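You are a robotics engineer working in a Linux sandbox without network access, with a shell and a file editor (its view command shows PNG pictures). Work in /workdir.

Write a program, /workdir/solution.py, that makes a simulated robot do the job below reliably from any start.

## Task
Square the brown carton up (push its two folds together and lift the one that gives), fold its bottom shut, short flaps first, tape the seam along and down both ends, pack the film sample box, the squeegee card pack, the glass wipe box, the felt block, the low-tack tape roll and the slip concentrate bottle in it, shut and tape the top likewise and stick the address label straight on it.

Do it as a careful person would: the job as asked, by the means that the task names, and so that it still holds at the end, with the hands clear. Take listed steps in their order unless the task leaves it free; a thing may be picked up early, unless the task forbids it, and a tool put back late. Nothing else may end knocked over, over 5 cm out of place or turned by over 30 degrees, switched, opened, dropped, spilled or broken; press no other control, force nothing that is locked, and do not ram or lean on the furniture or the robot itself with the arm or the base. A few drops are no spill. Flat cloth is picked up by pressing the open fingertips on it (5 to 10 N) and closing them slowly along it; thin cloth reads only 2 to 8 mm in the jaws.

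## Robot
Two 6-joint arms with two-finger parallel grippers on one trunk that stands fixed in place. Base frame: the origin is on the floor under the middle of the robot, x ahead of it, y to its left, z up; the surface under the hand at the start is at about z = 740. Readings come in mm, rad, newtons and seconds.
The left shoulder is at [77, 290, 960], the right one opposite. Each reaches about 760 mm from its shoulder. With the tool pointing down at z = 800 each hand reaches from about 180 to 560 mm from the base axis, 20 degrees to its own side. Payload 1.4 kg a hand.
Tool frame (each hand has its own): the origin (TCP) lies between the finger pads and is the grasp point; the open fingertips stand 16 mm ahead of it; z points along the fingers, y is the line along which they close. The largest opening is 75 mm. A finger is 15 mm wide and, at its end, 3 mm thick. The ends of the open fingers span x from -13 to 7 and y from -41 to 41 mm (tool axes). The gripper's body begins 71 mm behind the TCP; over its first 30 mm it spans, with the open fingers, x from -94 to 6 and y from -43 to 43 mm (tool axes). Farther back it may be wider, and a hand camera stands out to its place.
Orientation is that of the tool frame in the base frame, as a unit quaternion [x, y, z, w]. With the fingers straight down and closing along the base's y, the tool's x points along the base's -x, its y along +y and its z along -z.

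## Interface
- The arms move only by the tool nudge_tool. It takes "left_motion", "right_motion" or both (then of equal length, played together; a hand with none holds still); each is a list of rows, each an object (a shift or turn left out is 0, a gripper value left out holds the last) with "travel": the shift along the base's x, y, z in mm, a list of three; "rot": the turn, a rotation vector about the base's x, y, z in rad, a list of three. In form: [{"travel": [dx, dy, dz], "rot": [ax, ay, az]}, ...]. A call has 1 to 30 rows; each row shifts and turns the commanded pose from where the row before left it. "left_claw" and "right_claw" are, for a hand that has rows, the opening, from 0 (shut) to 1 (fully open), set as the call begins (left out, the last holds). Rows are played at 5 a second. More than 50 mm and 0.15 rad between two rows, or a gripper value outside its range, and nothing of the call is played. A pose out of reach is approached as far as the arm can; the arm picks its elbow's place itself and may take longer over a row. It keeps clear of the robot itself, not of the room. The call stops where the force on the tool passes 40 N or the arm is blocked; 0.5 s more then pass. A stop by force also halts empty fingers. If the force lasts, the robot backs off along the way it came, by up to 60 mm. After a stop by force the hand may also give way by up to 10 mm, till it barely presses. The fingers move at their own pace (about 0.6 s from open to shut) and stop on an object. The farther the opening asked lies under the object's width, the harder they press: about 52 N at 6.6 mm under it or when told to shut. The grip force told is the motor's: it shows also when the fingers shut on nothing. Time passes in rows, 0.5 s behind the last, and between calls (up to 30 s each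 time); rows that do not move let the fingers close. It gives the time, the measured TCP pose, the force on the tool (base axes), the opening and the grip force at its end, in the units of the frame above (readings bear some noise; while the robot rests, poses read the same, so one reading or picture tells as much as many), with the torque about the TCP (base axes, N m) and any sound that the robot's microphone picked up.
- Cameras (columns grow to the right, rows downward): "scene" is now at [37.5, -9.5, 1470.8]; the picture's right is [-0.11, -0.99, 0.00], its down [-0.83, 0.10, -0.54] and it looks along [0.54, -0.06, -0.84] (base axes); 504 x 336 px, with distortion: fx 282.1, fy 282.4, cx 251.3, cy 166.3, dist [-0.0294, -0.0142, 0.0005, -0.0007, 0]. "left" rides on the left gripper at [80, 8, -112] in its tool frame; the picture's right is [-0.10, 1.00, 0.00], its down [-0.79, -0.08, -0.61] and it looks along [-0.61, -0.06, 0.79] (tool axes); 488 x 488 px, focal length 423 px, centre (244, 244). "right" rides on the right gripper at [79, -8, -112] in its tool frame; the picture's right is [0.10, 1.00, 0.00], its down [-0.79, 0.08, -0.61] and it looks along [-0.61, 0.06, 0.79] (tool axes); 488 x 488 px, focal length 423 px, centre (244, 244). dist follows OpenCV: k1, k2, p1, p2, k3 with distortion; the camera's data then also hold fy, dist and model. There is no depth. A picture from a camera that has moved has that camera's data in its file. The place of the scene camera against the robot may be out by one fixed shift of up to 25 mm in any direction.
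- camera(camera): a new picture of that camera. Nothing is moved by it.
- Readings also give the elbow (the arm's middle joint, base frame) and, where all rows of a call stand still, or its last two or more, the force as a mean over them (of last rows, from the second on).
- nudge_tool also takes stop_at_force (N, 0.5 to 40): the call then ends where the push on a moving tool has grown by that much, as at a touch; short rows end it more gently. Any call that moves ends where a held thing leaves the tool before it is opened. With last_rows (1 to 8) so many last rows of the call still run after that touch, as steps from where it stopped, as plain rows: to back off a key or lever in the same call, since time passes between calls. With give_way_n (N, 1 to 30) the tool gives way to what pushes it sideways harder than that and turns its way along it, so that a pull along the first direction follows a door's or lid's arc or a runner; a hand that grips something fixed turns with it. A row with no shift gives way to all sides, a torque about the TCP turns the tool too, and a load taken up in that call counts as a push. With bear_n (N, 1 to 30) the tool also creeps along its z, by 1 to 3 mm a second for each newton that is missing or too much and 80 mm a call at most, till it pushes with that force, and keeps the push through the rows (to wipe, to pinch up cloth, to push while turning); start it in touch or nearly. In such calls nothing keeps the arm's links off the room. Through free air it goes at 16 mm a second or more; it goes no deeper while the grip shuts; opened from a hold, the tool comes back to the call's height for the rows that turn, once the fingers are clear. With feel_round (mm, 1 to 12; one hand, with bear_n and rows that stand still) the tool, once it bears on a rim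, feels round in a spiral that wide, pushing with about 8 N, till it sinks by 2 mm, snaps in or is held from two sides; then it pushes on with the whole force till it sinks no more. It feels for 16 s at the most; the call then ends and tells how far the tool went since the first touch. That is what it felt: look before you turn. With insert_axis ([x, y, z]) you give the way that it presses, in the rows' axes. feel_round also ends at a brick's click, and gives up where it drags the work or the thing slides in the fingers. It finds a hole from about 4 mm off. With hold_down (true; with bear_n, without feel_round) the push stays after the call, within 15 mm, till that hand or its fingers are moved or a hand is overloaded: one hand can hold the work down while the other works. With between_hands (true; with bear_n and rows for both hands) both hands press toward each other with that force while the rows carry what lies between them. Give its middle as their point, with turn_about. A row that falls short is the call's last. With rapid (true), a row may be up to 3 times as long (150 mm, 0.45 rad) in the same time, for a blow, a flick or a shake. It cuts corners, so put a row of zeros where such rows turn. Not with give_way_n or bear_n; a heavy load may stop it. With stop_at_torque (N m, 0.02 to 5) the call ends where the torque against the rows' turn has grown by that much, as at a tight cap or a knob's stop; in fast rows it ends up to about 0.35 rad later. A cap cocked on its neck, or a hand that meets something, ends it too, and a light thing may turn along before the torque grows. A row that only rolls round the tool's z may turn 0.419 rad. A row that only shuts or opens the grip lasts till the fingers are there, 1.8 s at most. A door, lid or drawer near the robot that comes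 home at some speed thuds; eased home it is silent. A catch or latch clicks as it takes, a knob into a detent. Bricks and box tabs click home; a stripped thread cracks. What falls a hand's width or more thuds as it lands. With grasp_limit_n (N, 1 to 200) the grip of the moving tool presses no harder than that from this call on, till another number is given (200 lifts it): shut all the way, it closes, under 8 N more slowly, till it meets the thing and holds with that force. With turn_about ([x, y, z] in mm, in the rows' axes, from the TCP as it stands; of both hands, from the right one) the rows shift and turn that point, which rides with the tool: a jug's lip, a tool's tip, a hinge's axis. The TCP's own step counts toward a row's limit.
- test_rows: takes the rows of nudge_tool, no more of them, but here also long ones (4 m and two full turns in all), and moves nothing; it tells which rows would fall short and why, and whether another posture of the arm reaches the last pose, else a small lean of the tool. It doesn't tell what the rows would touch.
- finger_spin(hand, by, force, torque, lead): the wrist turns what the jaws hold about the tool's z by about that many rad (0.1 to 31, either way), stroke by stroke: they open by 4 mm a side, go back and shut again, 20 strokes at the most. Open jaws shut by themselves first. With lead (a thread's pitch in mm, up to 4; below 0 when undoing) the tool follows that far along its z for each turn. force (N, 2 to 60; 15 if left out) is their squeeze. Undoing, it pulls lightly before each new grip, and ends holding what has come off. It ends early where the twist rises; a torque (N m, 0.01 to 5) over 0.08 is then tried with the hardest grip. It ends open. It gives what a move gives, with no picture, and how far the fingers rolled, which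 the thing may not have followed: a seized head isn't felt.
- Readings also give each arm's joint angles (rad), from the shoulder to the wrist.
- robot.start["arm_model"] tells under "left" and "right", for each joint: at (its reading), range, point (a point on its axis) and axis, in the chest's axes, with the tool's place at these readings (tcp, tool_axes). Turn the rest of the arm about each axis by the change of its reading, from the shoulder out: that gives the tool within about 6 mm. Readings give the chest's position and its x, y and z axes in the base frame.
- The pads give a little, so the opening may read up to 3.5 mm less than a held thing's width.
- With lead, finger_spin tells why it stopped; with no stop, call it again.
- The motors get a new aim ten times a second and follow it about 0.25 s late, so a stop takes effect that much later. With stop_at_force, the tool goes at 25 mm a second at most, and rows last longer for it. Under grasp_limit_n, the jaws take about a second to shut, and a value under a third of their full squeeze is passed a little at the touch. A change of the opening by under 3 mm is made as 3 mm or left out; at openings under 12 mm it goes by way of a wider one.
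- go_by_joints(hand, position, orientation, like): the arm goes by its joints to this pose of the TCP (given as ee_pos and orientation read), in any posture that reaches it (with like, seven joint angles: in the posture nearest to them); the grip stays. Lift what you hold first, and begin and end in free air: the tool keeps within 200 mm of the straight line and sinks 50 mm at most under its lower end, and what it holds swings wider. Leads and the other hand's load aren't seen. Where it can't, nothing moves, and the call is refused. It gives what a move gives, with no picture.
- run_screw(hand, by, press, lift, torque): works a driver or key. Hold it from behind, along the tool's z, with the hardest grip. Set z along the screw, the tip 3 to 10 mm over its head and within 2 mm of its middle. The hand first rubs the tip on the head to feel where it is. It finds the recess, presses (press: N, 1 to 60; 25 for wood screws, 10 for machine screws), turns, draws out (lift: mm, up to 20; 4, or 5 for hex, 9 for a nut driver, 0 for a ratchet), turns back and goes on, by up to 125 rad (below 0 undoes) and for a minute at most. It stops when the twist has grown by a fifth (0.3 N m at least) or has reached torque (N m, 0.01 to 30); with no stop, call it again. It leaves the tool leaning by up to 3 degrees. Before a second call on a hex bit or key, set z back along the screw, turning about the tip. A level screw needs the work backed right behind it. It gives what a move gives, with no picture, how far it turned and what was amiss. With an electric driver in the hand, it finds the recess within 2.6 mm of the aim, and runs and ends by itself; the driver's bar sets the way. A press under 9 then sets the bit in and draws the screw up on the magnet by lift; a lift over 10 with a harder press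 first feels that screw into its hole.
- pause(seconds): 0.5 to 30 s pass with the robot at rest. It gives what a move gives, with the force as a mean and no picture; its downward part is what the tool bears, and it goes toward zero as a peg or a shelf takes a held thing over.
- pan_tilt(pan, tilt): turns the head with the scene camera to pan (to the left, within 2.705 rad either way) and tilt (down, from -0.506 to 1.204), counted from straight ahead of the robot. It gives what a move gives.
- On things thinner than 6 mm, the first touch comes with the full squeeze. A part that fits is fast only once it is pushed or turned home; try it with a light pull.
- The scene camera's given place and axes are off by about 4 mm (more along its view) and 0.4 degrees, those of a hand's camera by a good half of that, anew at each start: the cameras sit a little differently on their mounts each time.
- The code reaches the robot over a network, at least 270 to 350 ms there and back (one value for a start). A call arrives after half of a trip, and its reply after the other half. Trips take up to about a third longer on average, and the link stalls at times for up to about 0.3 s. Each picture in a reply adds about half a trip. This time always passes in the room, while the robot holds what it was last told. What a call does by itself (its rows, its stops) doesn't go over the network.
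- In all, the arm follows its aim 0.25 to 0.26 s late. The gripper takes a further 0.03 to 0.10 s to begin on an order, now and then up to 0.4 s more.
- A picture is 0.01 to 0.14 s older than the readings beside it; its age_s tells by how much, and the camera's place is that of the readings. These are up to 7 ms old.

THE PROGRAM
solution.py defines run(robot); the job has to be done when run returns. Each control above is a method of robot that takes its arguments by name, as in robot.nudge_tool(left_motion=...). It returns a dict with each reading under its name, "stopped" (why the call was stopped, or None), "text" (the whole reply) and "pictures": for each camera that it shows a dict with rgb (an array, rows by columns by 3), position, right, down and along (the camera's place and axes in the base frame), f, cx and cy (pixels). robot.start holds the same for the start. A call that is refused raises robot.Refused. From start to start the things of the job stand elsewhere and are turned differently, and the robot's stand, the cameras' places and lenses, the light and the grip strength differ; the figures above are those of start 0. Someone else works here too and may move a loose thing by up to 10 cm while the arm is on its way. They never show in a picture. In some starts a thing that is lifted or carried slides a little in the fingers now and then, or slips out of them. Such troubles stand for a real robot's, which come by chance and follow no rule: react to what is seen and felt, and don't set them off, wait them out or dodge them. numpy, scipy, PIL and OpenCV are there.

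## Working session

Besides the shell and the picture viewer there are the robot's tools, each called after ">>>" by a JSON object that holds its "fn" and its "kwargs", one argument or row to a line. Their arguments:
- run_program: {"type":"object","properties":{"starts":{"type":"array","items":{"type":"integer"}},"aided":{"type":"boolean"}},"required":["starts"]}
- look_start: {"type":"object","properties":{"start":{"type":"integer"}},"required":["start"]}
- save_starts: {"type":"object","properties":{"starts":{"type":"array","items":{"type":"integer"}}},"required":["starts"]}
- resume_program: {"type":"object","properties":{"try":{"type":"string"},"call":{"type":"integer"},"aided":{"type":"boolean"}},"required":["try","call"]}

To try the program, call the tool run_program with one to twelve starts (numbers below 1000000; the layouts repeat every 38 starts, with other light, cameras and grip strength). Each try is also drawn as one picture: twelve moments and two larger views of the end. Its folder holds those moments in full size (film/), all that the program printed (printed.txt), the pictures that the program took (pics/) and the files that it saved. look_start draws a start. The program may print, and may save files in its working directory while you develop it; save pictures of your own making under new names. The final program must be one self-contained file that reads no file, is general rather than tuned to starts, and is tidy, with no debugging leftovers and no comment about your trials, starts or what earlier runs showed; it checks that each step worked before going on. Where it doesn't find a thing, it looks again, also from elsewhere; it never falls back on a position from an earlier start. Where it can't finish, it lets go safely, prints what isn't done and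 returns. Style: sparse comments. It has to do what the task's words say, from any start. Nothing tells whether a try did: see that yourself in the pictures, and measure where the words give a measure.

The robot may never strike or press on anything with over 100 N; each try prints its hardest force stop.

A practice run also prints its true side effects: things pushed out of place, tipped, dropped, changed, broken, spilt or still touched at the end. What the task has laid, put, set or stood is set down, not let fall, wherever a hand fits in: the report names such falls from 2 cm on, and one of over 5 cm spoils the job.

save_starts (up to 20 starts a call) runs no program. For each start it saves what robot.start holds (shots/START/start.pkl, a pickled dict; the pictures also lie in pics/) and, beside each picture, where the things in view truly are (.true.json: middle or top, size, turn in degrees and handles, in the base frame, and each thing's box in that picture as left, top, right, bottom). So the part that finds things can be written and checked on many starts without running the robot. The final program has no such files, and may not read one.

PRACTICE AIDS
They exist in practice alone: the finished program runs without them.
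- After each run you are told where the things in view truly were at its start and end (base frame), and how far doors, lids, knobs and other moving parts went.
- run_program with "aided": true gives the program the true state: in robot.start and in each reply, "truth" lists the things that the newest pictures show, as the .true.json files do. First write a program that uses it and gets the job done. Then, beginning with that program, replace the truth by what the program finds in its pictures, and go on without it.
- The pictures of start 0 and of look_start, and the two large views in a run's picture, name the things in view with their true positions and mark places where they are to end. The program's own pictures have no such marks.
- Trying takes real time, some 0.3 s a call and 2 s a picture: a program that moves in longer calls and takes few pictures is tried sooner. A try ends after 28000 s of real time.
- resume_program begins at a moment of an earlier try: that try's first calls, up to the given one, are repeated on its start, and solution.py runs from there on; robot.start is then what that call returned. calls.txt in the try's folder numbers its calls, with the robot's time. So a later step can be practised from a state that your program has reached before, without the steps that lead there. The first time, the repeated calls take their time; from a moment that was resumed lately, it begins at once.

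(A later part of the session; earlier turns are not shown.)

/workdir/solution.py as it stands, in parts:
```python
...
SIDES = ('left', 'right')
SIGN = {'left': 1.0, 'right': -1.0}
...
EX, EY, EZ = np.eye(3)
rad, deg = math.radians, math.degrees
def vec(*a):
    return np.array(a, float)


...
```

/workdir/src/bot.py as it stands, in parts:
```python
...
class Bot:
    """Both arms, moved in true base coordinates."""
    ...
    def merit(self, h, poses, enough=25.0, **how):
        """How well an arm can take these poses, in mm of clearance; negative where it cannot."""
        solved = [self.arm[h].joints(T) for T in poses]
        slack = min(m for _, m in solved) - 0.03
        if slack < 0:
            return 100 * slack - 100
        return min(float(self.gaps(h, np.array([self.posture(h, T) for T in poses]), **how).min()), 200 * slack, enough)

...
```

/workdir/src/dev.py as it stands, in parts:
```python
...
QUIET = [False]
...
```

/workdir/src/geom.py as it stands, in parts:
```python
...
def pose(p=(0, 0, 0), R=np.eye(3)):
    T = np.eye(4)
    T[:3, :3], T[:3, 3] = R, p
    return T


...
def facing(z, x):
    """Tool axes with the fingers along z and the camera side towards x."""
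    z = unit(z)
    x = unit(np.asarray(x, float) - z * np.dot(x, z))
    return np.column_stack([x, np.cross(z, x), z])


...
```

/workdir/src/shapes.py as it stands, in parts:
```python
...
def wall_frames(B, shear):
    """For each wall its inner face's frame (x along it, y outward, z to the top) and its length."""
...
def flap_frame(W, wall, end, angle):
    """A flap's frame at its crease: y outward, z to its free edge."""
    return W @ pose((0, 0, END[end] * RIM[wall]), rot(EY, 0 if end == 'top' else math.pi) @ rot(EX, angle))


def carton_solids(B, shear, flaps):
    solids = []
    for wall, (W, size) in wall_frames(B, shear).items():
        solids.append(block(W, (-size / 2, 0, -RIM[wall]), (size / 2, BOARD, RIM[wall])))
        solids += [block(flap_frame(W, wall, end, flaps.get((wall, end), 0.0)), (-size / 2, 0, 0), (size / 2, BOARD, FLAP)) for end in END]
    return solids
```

```bash
cd /workdir; cat >> tools/lib.py <<'E'
class FakeRobot:
    start=pickle.load(open('/workdir/shots/15/start.pkl','rb'))
    def nudge_tool(s,**k): return {**s.start,'stopped':None,'text':''}
def fake():
    b=Bot(FakeRobot()); QUIET[0]=True; b.memo={}; b.start=15
    for h in SIDES: b.arm[h].aim=pose((200,SIGN[h]*480,1000),facing(-EZ,-EX))
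    return b
E
cat > /tmp/a.py <<'E'
exec(open('/workdir/tools/lib.py').read())
import itertools
b=fake()
def pin(B,tilt,be,cs,x,end='bottom',wall='back'):
    W,size=wall_frames(B,rad(90))[wall]; F=flap_frame(W,wall,end,rad(-tilt))
    return F@pose((x,1.75,52),facing(vec(math.sin(rad(be)),0,-math.cos(rad(be))),cs*EX))
print('start')
for tilt in (0,15,25):
  for X in (330,380,430,480):
    o=[]
    for Y in (80,0,-80):
        B=pose((X,Y,818),np.column_stack([-EY,-EZ,EX])); b.solids['carton']=carton_solids(B,rad(90),{})
        m=max((b.merit('left',[pin(B,tilt,be,cs,0)@pose((0,0,d)) for d in (0,-40)],skip=['carton'],enough=60),be,cs) for be in (-60,-45,-30,-15,0,15,30,45,60) for cs in (1,-1))
        o.append('%4d %3d %2d |'%m)
    print(tilt,X,*o)
print('end')
for tilt in (0,-10,-20):
  for X in (330,380,430):
    o=[]
    for be in (-60,-45,-30,30,45,60):
        B=pose((X,-30,866),np.column_stack([-EY,-EX,-EZ])); b.solids['carton']=carton_solids(B,rad(90),{})
        o.append('%4d %4d |'%tuple(b.merit('left',[pin(B,tilt,be,cs,0)@pose((0,0,d)) for d in (0,-40)],skip=['carton'],enough=60) for cs in (1,-1)))
    print(tilt,X,*o)
E
python3 /tmp/a.py
```

```text
start
0 330 -118 -15  1 | -126  15 -1 |  -64  15 -1 |
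0 380 -117 -15  1 | -108   0 -1 | -100  15 -1 |
0 430 -135   0 -1 | -106   0 -1 |  -15  15 -1 |
0 480 -109 -15 -1 | -101 -15 -1 |  -15   0 -1 |
15 330  -36 -15 -1 |  -15  45 -1 |  -16  30  1 |
15 380   -3 -15 -1 |   -5  30 -1 |    3  30  1 |
15 430   36 -15 -1 |   28   0 -1 |   36  30  1 |
15 480   52   0 -1 |   52  15 -1 |   52  45 -1 |
25 330    0  30 -1 |   -2  45 -1 |   -2  60 -1 |
25 380   18 -15 -1 |   18  45 -1 |   24  60  1 |
25 430   52 -15 -1 |   43  15 -1 |   42  60 -1 |
25 480   60  60  1 |   60  30 -1 |   60  60 -1 |
end
0 330 -251 -269 | -223 -251 | -190 -225 | -114   55 | -117   60 | -129   60 |
0 380 -280 -298 | -251 -279 | -217 -252 | -108 -118 | -111   60 | -123   60 |
0 430 -313 -331 | -283 -311 | -248 -283 | -103 -148 | -106    6 | -117   60 |
-10 330 -232 -258 | -200 -233 | -167 -203 | -115   60 | -116   60 | -124   60 |
-10 380 -258 -285 | -225 -259 | -187 -227 | -109   60 | -110   60 | -118   60 |
-10 430 -289 -316 | -253 -288 | -214 -254 | -103   27 | -104   60 | -113   60 |
-20 330 -214 -247 | -191 -218 | -171 -182 | -114   60 | -112   60 | -118   60 |
-20 380 -238 -272 | -200 -240 | -161 -202 | -108   60 | -107   60 | -113   60 |
-20 430 -266 -302 | -225 -266 | -182 -226 | -102   60 | -102   60 | -108   60 |
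```

```bash
cd /workdir && ls exp src tools && wc -l src/*.py
```

```text
exp:
b1.py
e1.py
e2.py
e3.py
e4.py
e5.py
g1.py
g2.py
g3.py
g4.py
t1.py
t2.py

src:
ORDER
base0.py
bot.py
cam.py
dev.py
geom.py
room.py
shapes.py

tools:
fitcal.py
last.sh
lib.py
mk.sh
mont.py
up.py
   29 src/base0.py
  280 src/bot.py
   47 src/cam.py
  131 src/dev.py
  121 src/geom.py
  129 src/room.py
   30 src/shapes.py
  767 total
```

```bash
cd /workdir && cat src/geom.py src/cam.py src/room.py
```

```text
import math
import numpy as np
import cv2
from scipy import ndimage, optimize
from scipy.spatial.transform import Rotation

SIDES = ('left', 'right')
SIGN = {'left': 1.0, 'right': -1.0}
OTHER = {'left': 'right', 'right': 'left'}
TABLE = 740.0
EX, EY, EZ = np.eye(3)
rad, deg = math.radians, math.degrees


def vec(*a):
    return np.array(a, float)


def norm(v):
    return float(np.linalg.norm(v))


def unit(v):
    return np.asarray(v, float) / norm(v)


def wrap(a, period=2 * math.pi):
    return (a + period / 2) % period - period / 2


def rot(axis, angle):
    return Rotation.from_rotvec(unit(axis) * angle).as_matrix()


def rotvec(R):
    return Rotation.from_matrix(R[:3, :3]).as_rotvec()


def pose(p=(0, 0, 0), R=np.eye(3)):
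    T = np.eye(4)
    T[:3, :3], T[:3, 3] = R, p
    return T


def inv(T):
    return pose(-T[:3, :3].T @ T[:3, 3], T[:3, :3].T)


def apply(T, p):
    return np.asarray(p, float) @ T[:3, :3].T + T[:3, 3]


def shifted(T, d):
    return pose(T[:3, 3] + d, T[:3, :3])


def turned(T, axis, angle, about=None):
    about = T[:3, 3] if about is None else about
    R = rot(axis, angle)
    return pose(about + R @ (T[:3, 3] - about), R @ T[:3, :3])


def blend(A, B, t):
    w = rotvec(B[:3, :3] @ A[:3, :3].T)
    return pose(A[:3, 3] + t * (B[:3, 3] - A[:3, 3]), Rotation.from_rotvec(w * t).as_matrix() @ A[:3, :3])


def facing(z, x):
    """Tool axes with the fingers along z and the camera side towards x."""
    z = unit(z)
    x = unit(np.asarray(x, float) - z * np.dot(x, z))
    return np.column_stack([x, np.cross(z, x), z])


# ---------------------------------------------------------------- arm kinematics

UPPER, FORE, FORE_BEND, WRIST, TOOL = 264.0, 252.2, 0.2402, 73.9, vec(44.0, 0.0, 166.4)
LOW = vec(-2.583, -1.535, 0.035, -1.535, 0.035, -2.059)
HIGH = vec(3.019, 2.059, 3.054, 1.535, 3.106, 2.059)


def arm_points(side, q):
    """Shoulder, elbow, the two wrist points and the tool pose for six joint angles."""
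    s = SIGN[side]
    r = vec(math.cos(q[0]), -s * math.sin(q[0]), 0)
    t = np.cross(EZ, r)

    def along(a):
        return r * math.sin(a) + EZ * math.cos(a)
    shoulder = vec(60, s * 300, 960) + 20 * r
    elbow = shoulder + UPPER * along(q[1])
    wrist = elbow + FORE * along(q[1] + q[2] - FORE_BEND)
    a = q[1] + q[2] + q[3]
    palm = wrist + WRIST * along(a)
    yaw_axis = along(a - math.pi / 2)
    R = rot(yaw_axis, s * (q[4] - math.pi / 2)) @ np.column_stack([-yaw_axis, t, along(a)]) @ rot(EZ, -s * q[5])
    return shoulder, elbow, wrist, palm, pose(palm + R @ TOOL, R)


def solve_arm(side, T):
    """Joint angles for a tool pose and their least distance from a limit (negative: out of reach)."""
    s = SIGN[side]
    R = T[:3, :3]
    w = T[:3, 3] - R @ TOOL - vec(60, s * 300, 960)
    q0 = math.atan2(-s * w[1], w[0])
    r = vec(math.cos(q0), -s * math.sin(q0), 0)
    t = vec(-r[1], r[0], 0)
    z = R[:, 2]
    a = math.atan2(-(z @ r), -z[2]) + math.pi
    a = a - 2 * math.pi if a > 1.6 * math.pi else a
    q4 = math.pi / 2 + s * math.asin(np.clip(z @ t, -1, 1))
    u, v = w @ r - 20 - WRIST * math.sin(a), w[2] - WRIST * math.cos(a)
    c = (u * u + v * v - UPPER ** 2 - FORE ** 2) / (2 * UPPER * FORE)
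    bend = math.acos(np.clip(c, -1, 1))
    q1 = math.atan2(u, v) - math.atan2(FORE * math.sin(bend), UPPER + FORE * math.cos(bend))
    q2 = bend + FORE_BEND
    x0 = r * math.cos(a) - EZ * math.sin(a)
    q5 = -s * math.atan2(-(R[:, 1] @ x0), R[:, 0] @ x0)
    q = vec(q0, q1, q2, a - q1 - q2, q4, q5)
    margin = min((q - LOW).min(), (HIGH - q).min(), bend - 0.15 if c < 1 else 0.85 - c)
    return q, float(margin)


# ---------------------------------------------------------------- pictures

class View:
    """A picture with its camera's lens and pose (x right, y down, z along)."""

    def __init__(self, picture):
        self.rgb = np.asarray(picture['rgb'], np.float32)
        x, z = unit(picture['right']), unit(picture['along'])
        x = unit(x - z * (x @ z))
        self.pose = pose(picture['position'], np.column_stack([x, np.cross(z, x), z]))
        self.focal = vec(picture['f'], picture.get('fy', picture['f']))
        self.centre = vec(picture['cx'], picture['cy'])
        self.dist = np.asarray(picture.get('dist', np.zeros(5)), float)
        self.size = vec(self.rgb.shape[1], self.rgb.shape[0])

    def bend(self, u):
        k1, k2, p1, p2, k3 = self.dist
        x, y = u[..., 0], u[..., 1]
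        r = np.minimum(x * x + y * y, 2.0)
        return np.stack([x * k + 2 * p1 * x * y + p2 * (r + 2 * x * x), y * k + p1 * (r + 2 * y * y) + 2 * p2 * x * y], -1)

    def project(self, points, camera=None):
        c = apply(inv(self.pose if camera is None else camera), points)
        return self.bend(c[..., :2] / np.maximum(c[..., 2:], 1.0)) * self.focal + self.centre

    def rays(self, pixels):
        d = (np.asarray(pixels, float) - self.centre) / self.focal
        u = d.copy()
        for _ in range(8):
            u += d - self.bend(u)
        return np.concatenate([u, np.ones_like(u[..., :1])], -1) @ self.pose[:3, :3].T

    def on_level(self, pixels, z):
        d = self.rays(pixels)
        return self.pose[:3, 3] + d * ((z - self.pose[2, 3]) / d[..., 2:])

    def inside(self, pixels, border=2):
        return ((pixels >= border) & (pixels <= self.size - 1 - border)).all(-1)


def sample(image, pixels):
    m = np.asarray(pixels, np.float32).reshape(-1, 1, 2)
    out = [cv2.remap(image, m[i:i + 30000], None, cv2.INTER_LINEAR, borderMode=cv2.BORDER_REPLICATE) for i in range(0, len(m), 30000)]
    return np.concatenate(out).reshape(np.shape(pixels)[:-1] + image.shape[2:])


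# ---------------------------------------------------------------- keeping clear

BODY = [(pose((-30, 0, 700)), vec(200, 410, 170)), (pose((0, 0, 1200)), vec(45, 45, 400))]
REACH = vec(450, 450, 350, 220, 190, 110)


def block(T, low, high):
    """A solid box given by two corners in the frame T."""
    low, high = np.asarray(low, float), np.asarray(high, float)
    return T @ pose((low + high) / 2), abs(high - low) / 2


def beads(solids, size):
    """Balls that fill the solids: rows of x, y, z, radius."""
    out = []
    for T, half in solids:
        n = np.maximum(1, np.round(2 * half / size)).astype(int)
        cells = np.stack(np.meshgrid(*[(2 * np.arange(k) + 1) / k - 1 for k in n]), -1).reshape(-1, 3) * half
        out += [np.c_[apply(T, cells), np.full(len(cells), 0.8 * norm(half / n))]]
    return np.concatenate(out)


def hand_balls(side, opening):
    w, c = opening / 2, 8 * SIGN[side]
    balls = [(-44, 0, -135, 32), (-44, 0, -105, 33), (5, c, -122, 11), (30, c, -120, 11), (55, c, -118, 11), (86, c, -118, 19)]
    for s in (-1, 1):
        balls += [(x, 24 * s, -72, 25) for x in (-72, -44, -16)] + [(x, s * (w + 12), -52, 17) for x in (-72, -40, -8)]
        balls += [(-8, s * (w + 6), -27, 15), (-32, s * (w + 4), -31, 11), (-6, s * (w + 1), -6, 10), (0, s * w, 10, 6)]
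    return np.array(balls, float)


def arm_balls(side, Q, tool):
    """Centres and radii of the balls that stand for an arm, for many postures at once."""
    s = SIGN[side]
    q = np.atleast_2d(Q).T[..., None]
    r = np.cos(q[0]) * EX - s * np.sin(q[0]) * EY
    t = s * np.sin(q[0]) * EX + np.cos(q[0]) * EY

    def along(a):
        return r * np.sin(a) + EZ * np.cos(a)
    shoulder = vec(60, s * 300, 960) + 20 * r
    elbow = shoulder + UPPER * along(q[1])
    knee = elbow + 60 * along(q[1] + q[2] - math.pi / 2)
    wrist = elbow + FORE * along(q[1] + q[2] - FORE_BEND)
    a, yaw, roll = q[1] + q[2] + q[3], s * (q[4] - math.pi / 2), -s * q[5]
    link, back = along(a), along(a - math.pi / 2)
    palm = wrist + WRIST * link
    across, z = t * np.cos(yaw) - link * np.sin(yaw), link * np.cos(yaw) + t * np.sin(yaw)
    axes = np.stack([across * np.sin(roll) - back * np.cos(roll), across * np.cos(roll) + back * np.sin(roll), z], 1)
    links = [(shoulder + (elbow - shoulder) * k, 42) for k in (0.5, 0.75)] + [(elbow, 48), (knee, 42)]
    links += [(knee + (wrist - knee) * k, 33) for k in (0.2, 0.4, 0.6, 0.8, 1)]
    links += [((wrist + palm) / 2, 33), (palm, 35), (palm + 45 * back, 32), (palm + 72 * back, 33)]
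    centres = np.concatenate([np.stack([p for p, _ in links], 1), palm[:, None] + (tool[:, :3] + TOOL) @ axes], 1)
    return centres, np.r_[[k for _, k in links], tool[:, 3]]


def distances(points, solids):
    """Distance of each point from the nearest solid (negative inside)."""
    best = np.full(points.shape[:-1], 1e3)
    for T, half in solids:
        d = abs((points - T[:3, 3]) @ T[:3, :3]) - half
        best = np.minimum(best, np.sqrt((np.maximum(d, 0) ** 2).sum(-1)) + np.minimum(d.max(-1), 0))
    return best


def ball_gaps(first, second):
    (a, ra), (b, rb) = first, second
    d = (a * a).sum(-1)[:, :, None] + (b * b).sum(-1)[:, None] - 2 * a @ b.transpose(0, 2, 1)
    return (np.sqrt(np.maximum(d, 0)) - ra[:, None] - rb).min((1, 2))


def line(a, b, step=18.0):
    return np.linspace(a, b, 2 + int(norm((b - a) * REACH) / step))


def find_way(start, goal, free):
    """Joint-space corners of a path from start to goal on which free() holds, or None."""
    def joins(a, b):
        return free(line(a, b)).all()
    if joins(start, goal):
        return [start, goal]
    rng = np.random.default_rng(1)
    trees = [([start], [-1]), ([goal], [-1])]

    def grow(tree, target):
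        nodes, parents = tree
        k = int(np.argmin((((np.array(nodes) - target) * REACH) ** 2).sum(1)))
        steps = line(nodes[k], target)[:40]
        good = int(np.argmin(np.r_[free(steps), False])) - 1
        if good < 1:
            return False
        for i in [*range(6, good, 6), good]:
            nodes.append(steps[i])
            parents.append(k)
            k = len(nodes) - 1
        return np.allclose(nodes[-1], target)

    def branch(tree):
        k, out = len(tree[0]) - 1, []
        while k >= 0:
            out.append(tree[0][k])
            k = tree[1][k]
        return out
    for n in range(900):
        spread = 0.3 + n / 400
        target = start + (goal - start) * rng.random() + rng.normal(size=6) * spread
        size = len(trees[n % 2][0])
        grow(trees[n % 2], np.clip(target, LOW + 0.1, HIGH - 0.1))
        if len(trees[n % 2][0]) > size and grow(trees[1 - n % 2], trees[n % 2][0][-1]):
            path = branch(trees[0])[::-1] + branch(trees[1])[1:]
            break
    else:
        return None
    for _ in range(60):
        if len(path) < 3:
            break
        i, j = sorted(rng.choice(len(path) - 1, 2, replace=False))
        a, b = (path[k] + (path[k + 1] - path[k]) * rng.random() for k in (i, j))
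        if joins(a, b):
            path = path[:i + 1] + [a, b] + path[j + 1:]
    k = 0
    while k + 2 < len(path):
        if joins(path[k], path[k + 2]):
            del path[k + 1]
        else:
            k += 1
    return path
```

```bash
cd /workdir && cat src/bot.py src/shapes.py src/dev.py
```

```text
# ---------------------------------------------------------------- motion

class Trouble(Exception):
    pass


TIP = vec(0, 0, 16)
STIFFNESS = vec(80, 80, 80, 10, 10, 10)
LAG = np.radians([0.25, 0.6, 0.55, 0.35, 0.5, 0.4])
PLAY = np.radians([0.16, 0.04, 0.02, 0.04, 0.04, 0.05])
FLEX = np.radians([0.0, -0.04, -0.06, -0.5, -0.3, -0.1])
SKEW_SPREAD = np.r_[np.radians([1.5, 1.5, 1.5, 2.5, 2.5, 2.5]), np.radians([0.04, 0.08, 0.3, 0.3]),
                    4, 4, 4, np.radians([0.5] * 3), 2, 2, 2, np.radians([0.25] * 3)]


def small(x):
    return pose(x[:3], Rotation.from_rotvec(x[3:6]).as_matrix())


def twist(T):
    return np.r_[T[:3, 3], rotvec(T)]


def joint_axes(side, q):
    s = SIGN[side]
    shoulder, elbow, wrist, palm, T = arm_points(side, q)
    t = vec(s * math.sin(q[0]), math.cos(q[0]), 0)
    axes = np.array([-s * EZ, t, t, t, s * unit(np.cross(palm - wrist, t)), -s * T[:3, 2]])
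    return np.array([vec(60, s * 300, 960), shoulder, elbow, wrist, palm, palm]), axes, T


def torques(side, q, point, force):
    """Joint torques (N m) made by a force at a point."""
    origins, axes, _ = joint_axes(side, q)
    return (np.cross(point - origins, force) * axes).sum(1) / 1000


def own_weight(side, q):
    shoulder, elbow, wrist, palm, T = arm_points(side, q)
    origins, axes, _ = joint_axes(side, q)
    total = np.zeros(6)
    for count, mass, point in ((2, 1.2, (shoulder + elbow) / 2), (3, 1.0, (elbow + wrist) / 2), (4, 0.45, wrist),
                               (5, 0.4, palm), (6, 0.7, apply(T, (-38, 0, -95)))):
        total[:count] += (np.cross(point - origins, -9.81e-3 * mass * EZ) * axes).sum(1)[:count]
    return total


class Arm:
    """One arm: what it was told, and how its true pose differs from its readings."""

    def __init__(self, side, reading):
        self.side = side
        self.skew = np.zeros(len(SKEW_SPREAD))
        self.sent = reading
        self.way = np.zeros(6)
        self.trim = np.zeros(6)
        self.load = (0.0, np.zeros(3))
        self.press, self.contact = np.zeros(3), TIP
        self.opening, self.holds = 75.0, np.zeros((0, 4))
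        self.aim = self.true(reading)

    def balls(self, Q, opening=None):
        hand = hand_balls(self.side, self.opening if opening is None else opening)
        return arm_balls(self.side, Q, np.r_[hand, self.holds])

    def carried(self, q):
        """Joint torques from the thing in the hand and from the push that is asked for."""
        weight, centre = self.load
        if not weight and not self.press.any():
            return np.zeros(6)
        T = arm_points(self.side, q)[4]
        return torques(self.side, q, apply(T, centre), -weight * EZ) + torques(self.side, q, apply(T, self.contact), -self.press)

    def bent(self, q, skew, way):
        flex = FLEX + np.r_[0, skew[6:10], 0]
        return skew[:6] - flex * (own_weight(self.side, q) + self.carried(q)) - PLAY * way

    def mount(self, skew):
        foot = pose((60, SIGN[self.side] * 300, 960))
        return foot @ small(skew[10:16]) @ inv(foot)

    def true(self, reading, skew=None, way=None):
        skew, way = self.skew if skew is None else skew, self.way if way is None else way
        q = solve_arm(self.side, reading)[0]
        bent = arm_points(self.side, q + self.bent(q, skew, way))[4]
        return self.mount(skew) @ bent @ inv(arm_points(self.side, q)[4]) @ reading

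    def joints(self, T):
        """Motor angles that bring the tool truly to T, and their distance from the limits."""
        q, margin = solve_arm(self.side, inv(self.mount(self.skew)) @ T)
        reach = min(q[2] - FORE_BEND - 0.15, margin if q[2] <= FORE_BEND + 1e-6 else 9)
        q = q - self.bent(q, self.skew, self.way)
        return q, float(min((q - LOW).min(), (HIGH - q).min(), reach))

    def reached(self, q):
        return self.true(arm_points(self.side, q)[4])

    def order(self, T, press):
        """The pose to command next, with friction and load allowed for."""
        self.way = np.clip(self.way + (self.joints(T)[0] - self.joints(self.aim)[0]) / rad(0.15), -1, 1)
        self.aim, self.press = T, press
        q = self.joints(T)[0]
        q = q + LAG * self.way + self.trim - self.carried(q) / STIFFNESS
        self.sent = arm_points(self.side, np.clip(q, LOW + 0.012, HIGH - 0.012))[4]
        return self.sent


class Bot:
    """Both arms, moved in true base coordinates."""

    def __init__(self, robot):
        self.robot = robot
        self.last = robot.start
        self.arm = {h: Arm(h, self.reading(h)) for h in SIDES}
        self.solids = {}

    def reading(self, h):
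        return pose(self.last[h + '_ee_pos'], Rotation.from_quat(self.last[h + '_orientation']).as_matrix())

    def at(self, h):
        return self.arm[h].true(self.reading(h))

    def aim(self, h):
        return self.arm[h].aim

    def width(self, h):
        return self.last[h + '_width']

    def error(self, h):
        return self.at(h)[:3, 3] - self.aim(h)[:3, 3]

    def push(self, h):
        """The outer force on the tool, from how far the joints stand off their aims."""
        arm = self.arm[h]
        q = solve_arm(h, self.reading(h))[0]
        off = (q - solve_arm(h, arm.sent)[0] + LAG * arm.way) * STIFFNESS - arm.carried(q)
        point = apply(self.at(h), arm.contact)
        J = np.column_stack([torques(h, q, point, e) for e in np.eye(3)])
        noise = LAG * STIFFNESS
        return np.linalg.lstsq(J / noise[:, None], off / noise, rcond=None)[0] - arm.press

    def move(self, left=None, right=None, speed=180.0, spin=0.6, claw=None, rest=0, press=None, least=1, **options):
        """Play lists of poses, both hands in step; returns why it stopped early, or None."""
        paths = {h: [p] if isinstance(p, np.ndarray) else list(p) for h, p in zip(SIDES, (left, right)) if p is not None}
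        for h in [*(claw or {}), *(press or {})]:
            paths.setdefault(h, [self.aim(h)])
        tracks = {h: [self.aim(h)] for h in paths}
        for k in range(max(len(p) for p in paths.values())):
            ends = {h: (tracks[h][-1], p[min(k, len(p) - 1)]) for h, p in paths.items()}
            n = max(max(norm(b[:3, 3] - a[:3, 3]) / speed, norm(rotvec(b @ inv(a))) / spin) for a, b in ends.values())
            n = max(1, math.ceil(5 * n - 1e-6), least)
            for h, (a, b) in ends.items():
                tracks[h] += [blend(a, b, (i + 1) / n) for i in range(n)]
        for h, t in tracks.items():
            t += [t[-1]] * rest
            worst = min((self.arm[h].joints(T) for T in t), key=lambda a: a[1])
            if worst[1] < 0.02: print('  !! margin', h, round(worst[1], 2), [round(float(a), 2) for a in worst[0]]) #DEV
        count = len(next(iter(tracks.values()))) - 1
        chunk = math.ceil(count / math.ceil(count / 26))
        ramp = np.minimum(np.arange(count + 1) / (count - rest), 1)[:, None]
        for h in tracks:
            now = self.arm[h].press
            tracks[h] = list(zip(tracks[h], now + ramp * (np.asarray((press or {}).get(h, now)) - now)))
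        for i in range(0, count, chunk):
            stop = self.play({h: t[i:i + chunk + 1] for h, t in tracks.items()}, claw or {}, options)
            if stop:
                return stop
        return None

    def play(self, tracks, claw, options):
        orders = {h: [self.arm[h].sent] + [self.arm[h].order(*step) for step in t[1:]] for h, t in tracks.items()}
        rows = {h: [] for h in tracks}
        for k in range(len(next(iter(tracks.values()))) - 1):
            steps = {h: (o[k + 1][:3, 3] - o[k][:3, 3], rotvec(o[k + 1] @ inv(o[k]))) for h, o in orders.items()}
            n = max(1, math.ceil(max(max(norm(d) / 49.5, norm(w) / 0.149) for d, w in steps.values())))
            for h, (d, w) in steps.items():
                rows[h] += [{'travel': (d / n).tolist(), 'rot': (w / n).tolist()}] * n
        for i in range(0, len(next(iter(rows.values()))), 30):
            call = {h + '_motion': r[i:i + 30] for h, r in rows.items()}
            call.update({h + '_claw': float(np.clip(w / 75.0, 0, 1)) for h, w in claw.items()})
            self.last = self.robot.nudge_tool(**call, **options)
            for h, w in claw.items():
                self.arm[h].opening = max(w, min(self.width(h), self.arm[h].opening))
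            self.log(tracks) #DEV
            if self.last['stopped'] or 'out of reach' in self.last['text']:
                for h in tracks:
                    self.resync(h)
                return self.last['stopped'] or 'out of reach'
        return None

    def resync(self, h):
        arm = self.arm[h]
        arm.sent, arm.way, arm.trim, arm.press = self.reading(h), np.zeros(6), np.zeros(6), np.zeros(3)
        arm.aim = self.at(h)

    def settle(self, *hands, within=1.5, tries=3):
        """In free air: trim the orders till the hands are where they were sent."""
        for _ in range(tries):
            off = [h for h in hands if norm(self.error(h)) > within]
            if not off:
                break
            for h in off:
                arm = self.arm[h]
                arm.trim = np.clip(arm.trim + 0.8 * (arm.joints(arm.aim)[0] - solve_arm(h, self.reading(h))[0]), -0.15, 0.15)
            self.move(**{h: self.aim(h) for h in off})

    def posture(self, h, T=None):
        return solve_arm(h, self.aim(h) if T is None else T)[0]

    def gaps(self, h, Q, skip=(), other=None, opening=None):
        """Least distance of an arm from the room and from the other arm, for each posture."""
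        mine = centres, radii = self.arm[h].balls(Q, opening)
        solids = [s for name, group in self.solids.items() if name not in skip for s in group]
        gap = (distances(centres, solids) - radii).min(1)
        gap = np.minimum(gap, (distances(centres[:, 2:], BODY) - radii[2:]).min(1) - 5)
        gap = np.minimum(gap, ball_gaps((centres[:, :2], radii[:2]), (centres[:, 9:], radii[9:])))
        if 'table' not in skip:
            gap = np.minimum(gap, (centres[..., 2] - radii).min(1) - TABLE)
        if 'arm' not in skip:
            gap = np.minimum(gap, ball_gaps(mine, self.arm[OTHER[h]].balls(self.posture(OTHER[h]) if other is None else other)) - 5)
        return gap

    def merit(self, h, poses, enough=25.0, **how):
        """How well an arm can take these poses, in mm of clearance; negative where it cannot."""
        solved = [self.arm[h].joints(T) for T in poses]
        slack = min(m for _, m in solved) - 0.03
        if slack < 0:
            return 100 * slack - 100
        return min(float(self.gaps(h, np.array([self.posture(h, T) for T in poses]), **how).min()), 200 * slack, enough)

    def travel(self, left=None, right=None, claw=None, clear=28.0, speed=240.0):
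        """Go to poses through free air, round whatever is known to stand in the way."""
        goals = {h: T for h, T in zip(SIDES, (left, right)) if T is not None}
        claw = claw or {}
        ends = {h: (self.posture(h), self.posture(h, T)) for h, T in goals.items()}

        def test(h, other=None):
            opening = max(self.arm[h].opening, claw.get(h, 0))
            (a, b), need = ends[h], self.gaps(h, np.array(ends[h]), other=other, opening=opening) - 1
            limit = min(0.12, *[(np.minimum(q - LOW, HIGH - q)).min() - 1e-3 for q in ends[h]])

            def free(Q):
                ramp = np.minimum(*[k + 0.2 * np.linalg.norm((Q - q) * REACH, axis=1) for k, q in zip(need, (a, b))])
                inside = (np.minimum(Q - LOW, HIGH - Q).min(1) > limit) & (Q[:, 2] > min(0.5, a[2], b[2]) - 1e-3)
                return inside & (self.gaps(h, Q, other=other, opening=opening) > np.minimum(clear, ramp))
            return free
        for order in [list(goals), list(goals)[::-1]][:len(goals)]:
            ways, other = {}, None
            for h in order:
                blocked = self.gaps(h, ends[h][1], skip=[*self.solids, 'table'], other=other)[0] < -3
                ways[h] = None if blocked else find_way(*ends[h], test(h, other))
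                other = ends[h][1]
            if all(ways.values()):
                break
        else:
            raise Trouble('no free way for the %s arm' % ' and '.join(goals))
        paths = {h: self.rows_along(h, ways[h], goals[h], speed) for h in order}
        if len(paths) == 2:
            n = max(map(len, paths.values()))
            both = {h: p + p[-1:] * (n - len(p)) for h, p in paths.items()}
            gaps = ball_gaps(*[self.arm[h].balls(np.array([self.posture(h, T) for T in p])) for h, p in both.items()])
            if gaps.min() > min(50.0, gaps[0] - 1, gaps[-1] - 1):
                return self.move(**both, claw=claw, speed=245, spin=0.745)
        for h, path in paths.items():
            stop = self.move(**{h: path}, claw={k: w for k, w in claw.items() if k == h}, speed=245, spin=0.745)
            if stop:
                return stop
        return None

    def rows_along(self, h, way, goal, speed):
        """Poses a row apart along a joint-space path, easing off at its corners."""
        poses = []
        for a, b in zip(way, way[1:]):
            Ts = [arm_points(h, q)[4] for q in np.linspace(a, b, 9)]
            n = 8 * max(max(norm(B[:3, 3] - A[:3, 3]), 300 * norm(rotvec(B @ inv(A)))) for A, B in zip(Ts, Ts[1:])) / (0.17 * speed)
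            steps = np.linspace(0, 1, math.ceil(n + 1e-6) + 1)[1:]
            poses += [arm_points(h, a + (b - a) * t)[4] for t in steps]
        return poses[:-1] + [goal]


# ---------------------------------------------------------------- the things

LENGTH, WIDTH, FLAP, BOARD = 220.0, 150.0, 75.5, 3.5
RIM = {'front': 50.5, 'back': 50.5, 'left': 46.8, 'right': 46.8}
END = {'top': 1.0, 'bottom': -1.0}


def wall_frames(B, shear):
    """For each wall its inner face's frame (x along it, y outward, z to the top) and its length."""
    across = vec(-math.cos(shear), math.sin(shear), 0)
    out = {}
    for name, middle, along, size in (('front', across * WIDTH / 2, EX, LENGTH), ('back', -across * WIDTH / 2, -EX, LENGTH),
                                      ('left', -EX * LENGTH / 2, across, WIDTH), ('right', EX * LENGTH / 2, -across, WIDTH)):
        out[name] = B @ pose(middle, np.column_stack([along, np.cross(EZ, along), EZ])), size
    return out


def flap_frame(W, wall, end, angle):
    """A flap's frame at its crease: y outward, z to its free edge."""
    return W @ pose((0, 0, END[end] * RIM[wall]), rot(EY, 0 if end == 'top' else math.pi) @ rot(EX, angle))


def carton_solids(B, shear, flaps):
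    solids = []
    for wall, (W, size) in wall_frames(B, shear).items():
        solids.append(block(W, (-size / 2, 0, -RIM[wall]), (size / 2, BOARD, RIM[wall])))
        solids += [block(flap_frame(W, wall, end, flaps.get((wall, end), 0.0)), (-size / 2, 0, 0), (size / 2, BOARD, FLAP)) for end in END]
    return solids


import time, json, sys, pickle
np.set_printoptions(precision=1, suppress=True, linewidth=200)
T0 = time.time()
QUIET = [False]
def _log(self, hands):
    L = self.last
    for h in hands:
        if QUIET[0]: break
        T = self.at(h); a = self.aim(h)
        print('  [%.1f] %s p%s e%s r%s F%s w%.1f' % (L['time_s'], h[0], T[:3, 3].round(0).astype(int), (T[:3, 3] - a[:3, 3]).round(1), np.degrees(rotvec(T @ inv(a))).round(0).astype(int), self.push(h), L[h + '_width']))
    extra = [l for l in L['text'].split('\n') if not any(l.startswith(k) for k in ('time_s', 'left_', 'right_', 'chest', 'head pan', 'left joints', 'right joints'))]
    if L['stopped'] or extra: print('   >> [%.1f]' % L['time_s'], ' / '.join(extra)[:300])
Bot.log = _log
def things(r):
    t = r.get('truth') or []
    t = t['things'] if isinstance(t, dict) else t
    return {x['name']: x for x in t}
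def snap(b, cam='scene', note='', show='carton'):
    r = b.robot.camera(camera=cam)
    T = things(r); o = []
    for n, x in T.items():
        if any(k in n for k in show.split(',')) and 'inside' not in n:
            n = n.replace('brown carton ', '').replace(' flap', '').replace('bottom', 'B').replace('top', 'T')
            if 'now' in x: o.append('%s %d' % (n, x['now']) + (' c%s' % [int(a) for a in x['centre']] if 'wall' in n else ''))
            else: o.append('%s %s y%d t%d' % (n, [int(a) for a in x['centre']], x['yaw'], x['tilt']))
    print('SNAP', cam, note, 'wall %.0f' % (time.time() - T0), '; '.join(o))
    return r
def devbot(robot, start=None):
    import os
    b = Bot(robot); S = robot.start
    if robot.start['time_s'] > 0:
        import glob
        c = []
        for f in glob.glob('/workdir/ck/%s_*.pkl' % start):
            t, x = map(float, os.path.basename(f)[:-4].split('_')[1:3])
            if abs(t - S['time_s']) < 0.3 and abs(x - S['left_ee_pos'][0]) < 1.5: c.append((-os.path.getmtime(f), f))
        key = min(c)[1][9:]
        b.arm, b.memo = pickle.load(open('/workdir/' + key, 'rb'))
        b.arm = {h: Arm.__new__(Arm) for h in SIDES} if False else {h: _arm(d) for h, d in b.arm.items()}
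    else:
        b.memo = {}
        S = pickle.load(open('/workdir/v/skew.pkl', 'rb'))
        for h in SIDES:
            b.arm[h].skew = S[str(start), h]; b.resync(h)
    b.start = start; b.solids = b.memo.setdefault('solids', {})
    return b
def _arm(d):
    a = Arm.__new__(Arm); a.opening, a.holds = 0.0, np.zeros((0, 4)); a.__dict__.update(d); return a
def ck(b, note=''):
    L = b.last
    pickle.dump(({h: a.__dict__ for h, a in b.arm.items()}, b.memo), open('/workdir/ck/%s_%.1f_%.1f.pkl' % (b.start, L['time_s'], L['left_ee_pos'][0]), 'wb'))
    print('CK', note, L['time_s'])
def tip(p, R): return pose(np.asarray(p, float) - R @ vec(0, 0, 16), R)
def live(b, keys='wall'):
    T = things(b.last); o = []
    for n, x in T.items():
        if any(k in n for k in keys.split(',')) and 'inside' not in n:
            n = n.replace('brown carton ', '').replace(' flap', '').replace('bottom', 'B').replace('top', 'T')
            if 'now' in x: o.append('%s %d' % (n, x['now']) + (' c%s' % [int(a) for a in x['centre']] if 'wall' in n else ''))
            else: o.append('%s %s y%d t%d' % (n, [int(a) for a in x['centre']], x['yaw'], x['tilt']))
    return '; '.join(o)
def true_carton(r):
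    T = things(r); i = T['brown carton inside']
    return i
CAM = {'left': pose((80, 8, -112), np.column_stack([unit([-0.10, 1, 0]), unit(np.cross([-0.61, -0.06, 0.79], [-0.10, 1, 0])), unit([-0.61, -0.06, 0.79])])),
       'right': pose((79, -8, -112), np.column_stack([unit([0.10, 1, 0]), unit(np.cross([-0.61, 0.06, 0.79], [0.10, 1, 0])), unit([-0.61, 0.06, 0.79])]))}
def look(h, target, d, dist, up):
    """tool pose so that the camera looks along d at target; 'up' = where picture top points"""
    d = unit(d); y = -unit(np.asarray(up, float) - d * np.dot(up, d)); C = pose(np.asarray(target, float) - d * dist, np.column_stack([np.cross(y, d), y, d]))
    U, _, V = np.linalg.svd(CAM[h][:3, :3])
    return C @ turned(np.eye(4), EX, rad(-6)) @ inv(pose(CAM[h][:3, 3], U @ V))
def save_view(b, h, name):
    r = b.robot.camera(camera=h); p = dict(r['pictures'][h]); v = View(p)
    if h in SIDES: P = b.at(h) @ inv(b.reading(h)) @ v.pose @ small(b.arm[h].skew[16:22])
    else: P = v.pose
    pickle.dump((p, P, {k: b.at(k) for k in SIDES}, things(r)), open(name + '.pkl', 'wb'))
    return r
def gun_true(r):
    g = [x for n, x in things(r).items() if 'gun' in n]
    return pose(g[0]['centre'], rot(EZ, rad(g[0]['yaw']))) if g else None
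def gunpose(B, s, z, lam):
    x = vec(-math.sin(lam), 0, -math.cos(lam)); y = vec(-math.cos(lam), 0, math.sin(lam)); R = np.column_stack([x, y, np.cross(x, y)])
    return B @ pose(vec(s, 0, z) - R @ vec(142, -50, 0), R)
def extra(b):
    return [l for l in b.last['text'].split('\n') if not any(l.startswith(k) for k in ('time_s', 'left_', 'right_', 'chest', 'head pan', 'left joints', 'right joints'))]
def box_true(r):
    """box frame: x to right wall, z to top, y to front wall; shear angle"""
    T = things(r); w = [x['now'] for n, x in T.items() if n.endswith(('left wall', 'right wall'))] + [180 - x['now'] for n, x in T.items() if n.endswith('back wall')]
    th = rad(np.mean(w)) if w else rad(90); c, s = 75 * math.cos(th), 75 * math.sin(th)
    M = dict(front=(-c, s + 1.75), back=(c, -s - 1.75), left=(-111.75, 0), right=(111.75, 0)); P = []; Q = []
    for n, x in T.items():
        k = n.split()[2:]
        if n == 'brown carton': P.append((*M['front'], 0)); Q.append(x['centre'])
        elif n.startswith('brown') and k[-1] == 'wall': P.append((*M[k[0]], 0)); Q.append(x['centre'])
        elif n.startswith('brown') and k[-1] == 'flap':
            P.append((*M[k[0]], (50.5 if k[0] in ('front', 'back') else 46.8) * (1 if k[1] == 'top' else -1))); Q.append(x['pivot'])
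    if len(P) < 3: return None, th
    P, Q = np.array(P), np.array(Q); U, S, V = np.linalg.svd((Q - Q.mean(0)).T @ (P - P.mean(0)))
    R = U @ np.diag([1, 1, np.linalg.det(U @ V)]) @ V
    return pose(Q.mean(0) - R @ P.mean(0), R), th
def boxline(b, r=None):
    r = r or b.last; B, th = box_true(r)
    f = ' '.join('%s%s%d' % (n.split()[2][0].upper(), n.split()[3][0], x['now']) for n, x in sorted(things(r).items(), key=lambda a: a[0].split()[::-1]) if n.endswith('flap'))
    if B is None: return 'nobox ' + f
    return 'box %s yaw%.0f z%s sh%.0f %s' % (B[:3, 3].round().astype(int), deg(math.atan2(B[1, 0], B[0, 0])), ('%.2f %.2f %.2f' % tuple(B[:3, 2])), deg(th), f)
def state(b, note=''):
    print(note, '%.0fs' % b.last['time_s'], boxline(b), '|', ' '.join('%s e%s F%s' % (h[0], b.error(h).round().astype(int), b.push(h).round().astype(int)) for h in SIDES), b.last['stopped'] or '')
def scene(b):
    r = b.robot.camera(camera='scene'); b.last = {**b.last, 'truth': r.get('truth')}; return r

def true_world(b, start=None):
    T = {}
    for c in ('scene', 'left', 'right'): T.update({x['name']: x for x in json.load(open('/workdir/shots/%d/pics/000_%s.true.json' % (b.start, c)))['things']})
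    T.update(things(b.last))
    for n, x in T.items():
        if 'size' in x and 'centre' in x and not n.startswith('brown'):
            b.solids[n] = [(pose(x['centre'], rot(EZ, rad(x['yaw']))), vec(*x['size']) / 2)]
    if b.start == 15:
        b.solids['poster'] = [block(np.eye(4), (720, -180, 740), (950, 240, 1010))]
        b.solids.setdefault('label feeder', [block(pose((656, -285, 777)), (-85, -60, -37), (60, 60, 40))])
        b.solids.setdefault('red tape gun', [(pose((475, -390, 769)), vec(160, 70, 29))])
    see_box(b)
def see_box(b):
    B, th = box_true(b.last)
    if B is not None:
        T = things(b.last); A = b.memo.setdefault('flaps', {})
        A.update({tuple(n.split()[2:4]): rad(x['now']) for n, x in T.items() if n.endswith('flap')})
        b.solids['carton'] = carton_solids(B, th, A)
    return B, th
```

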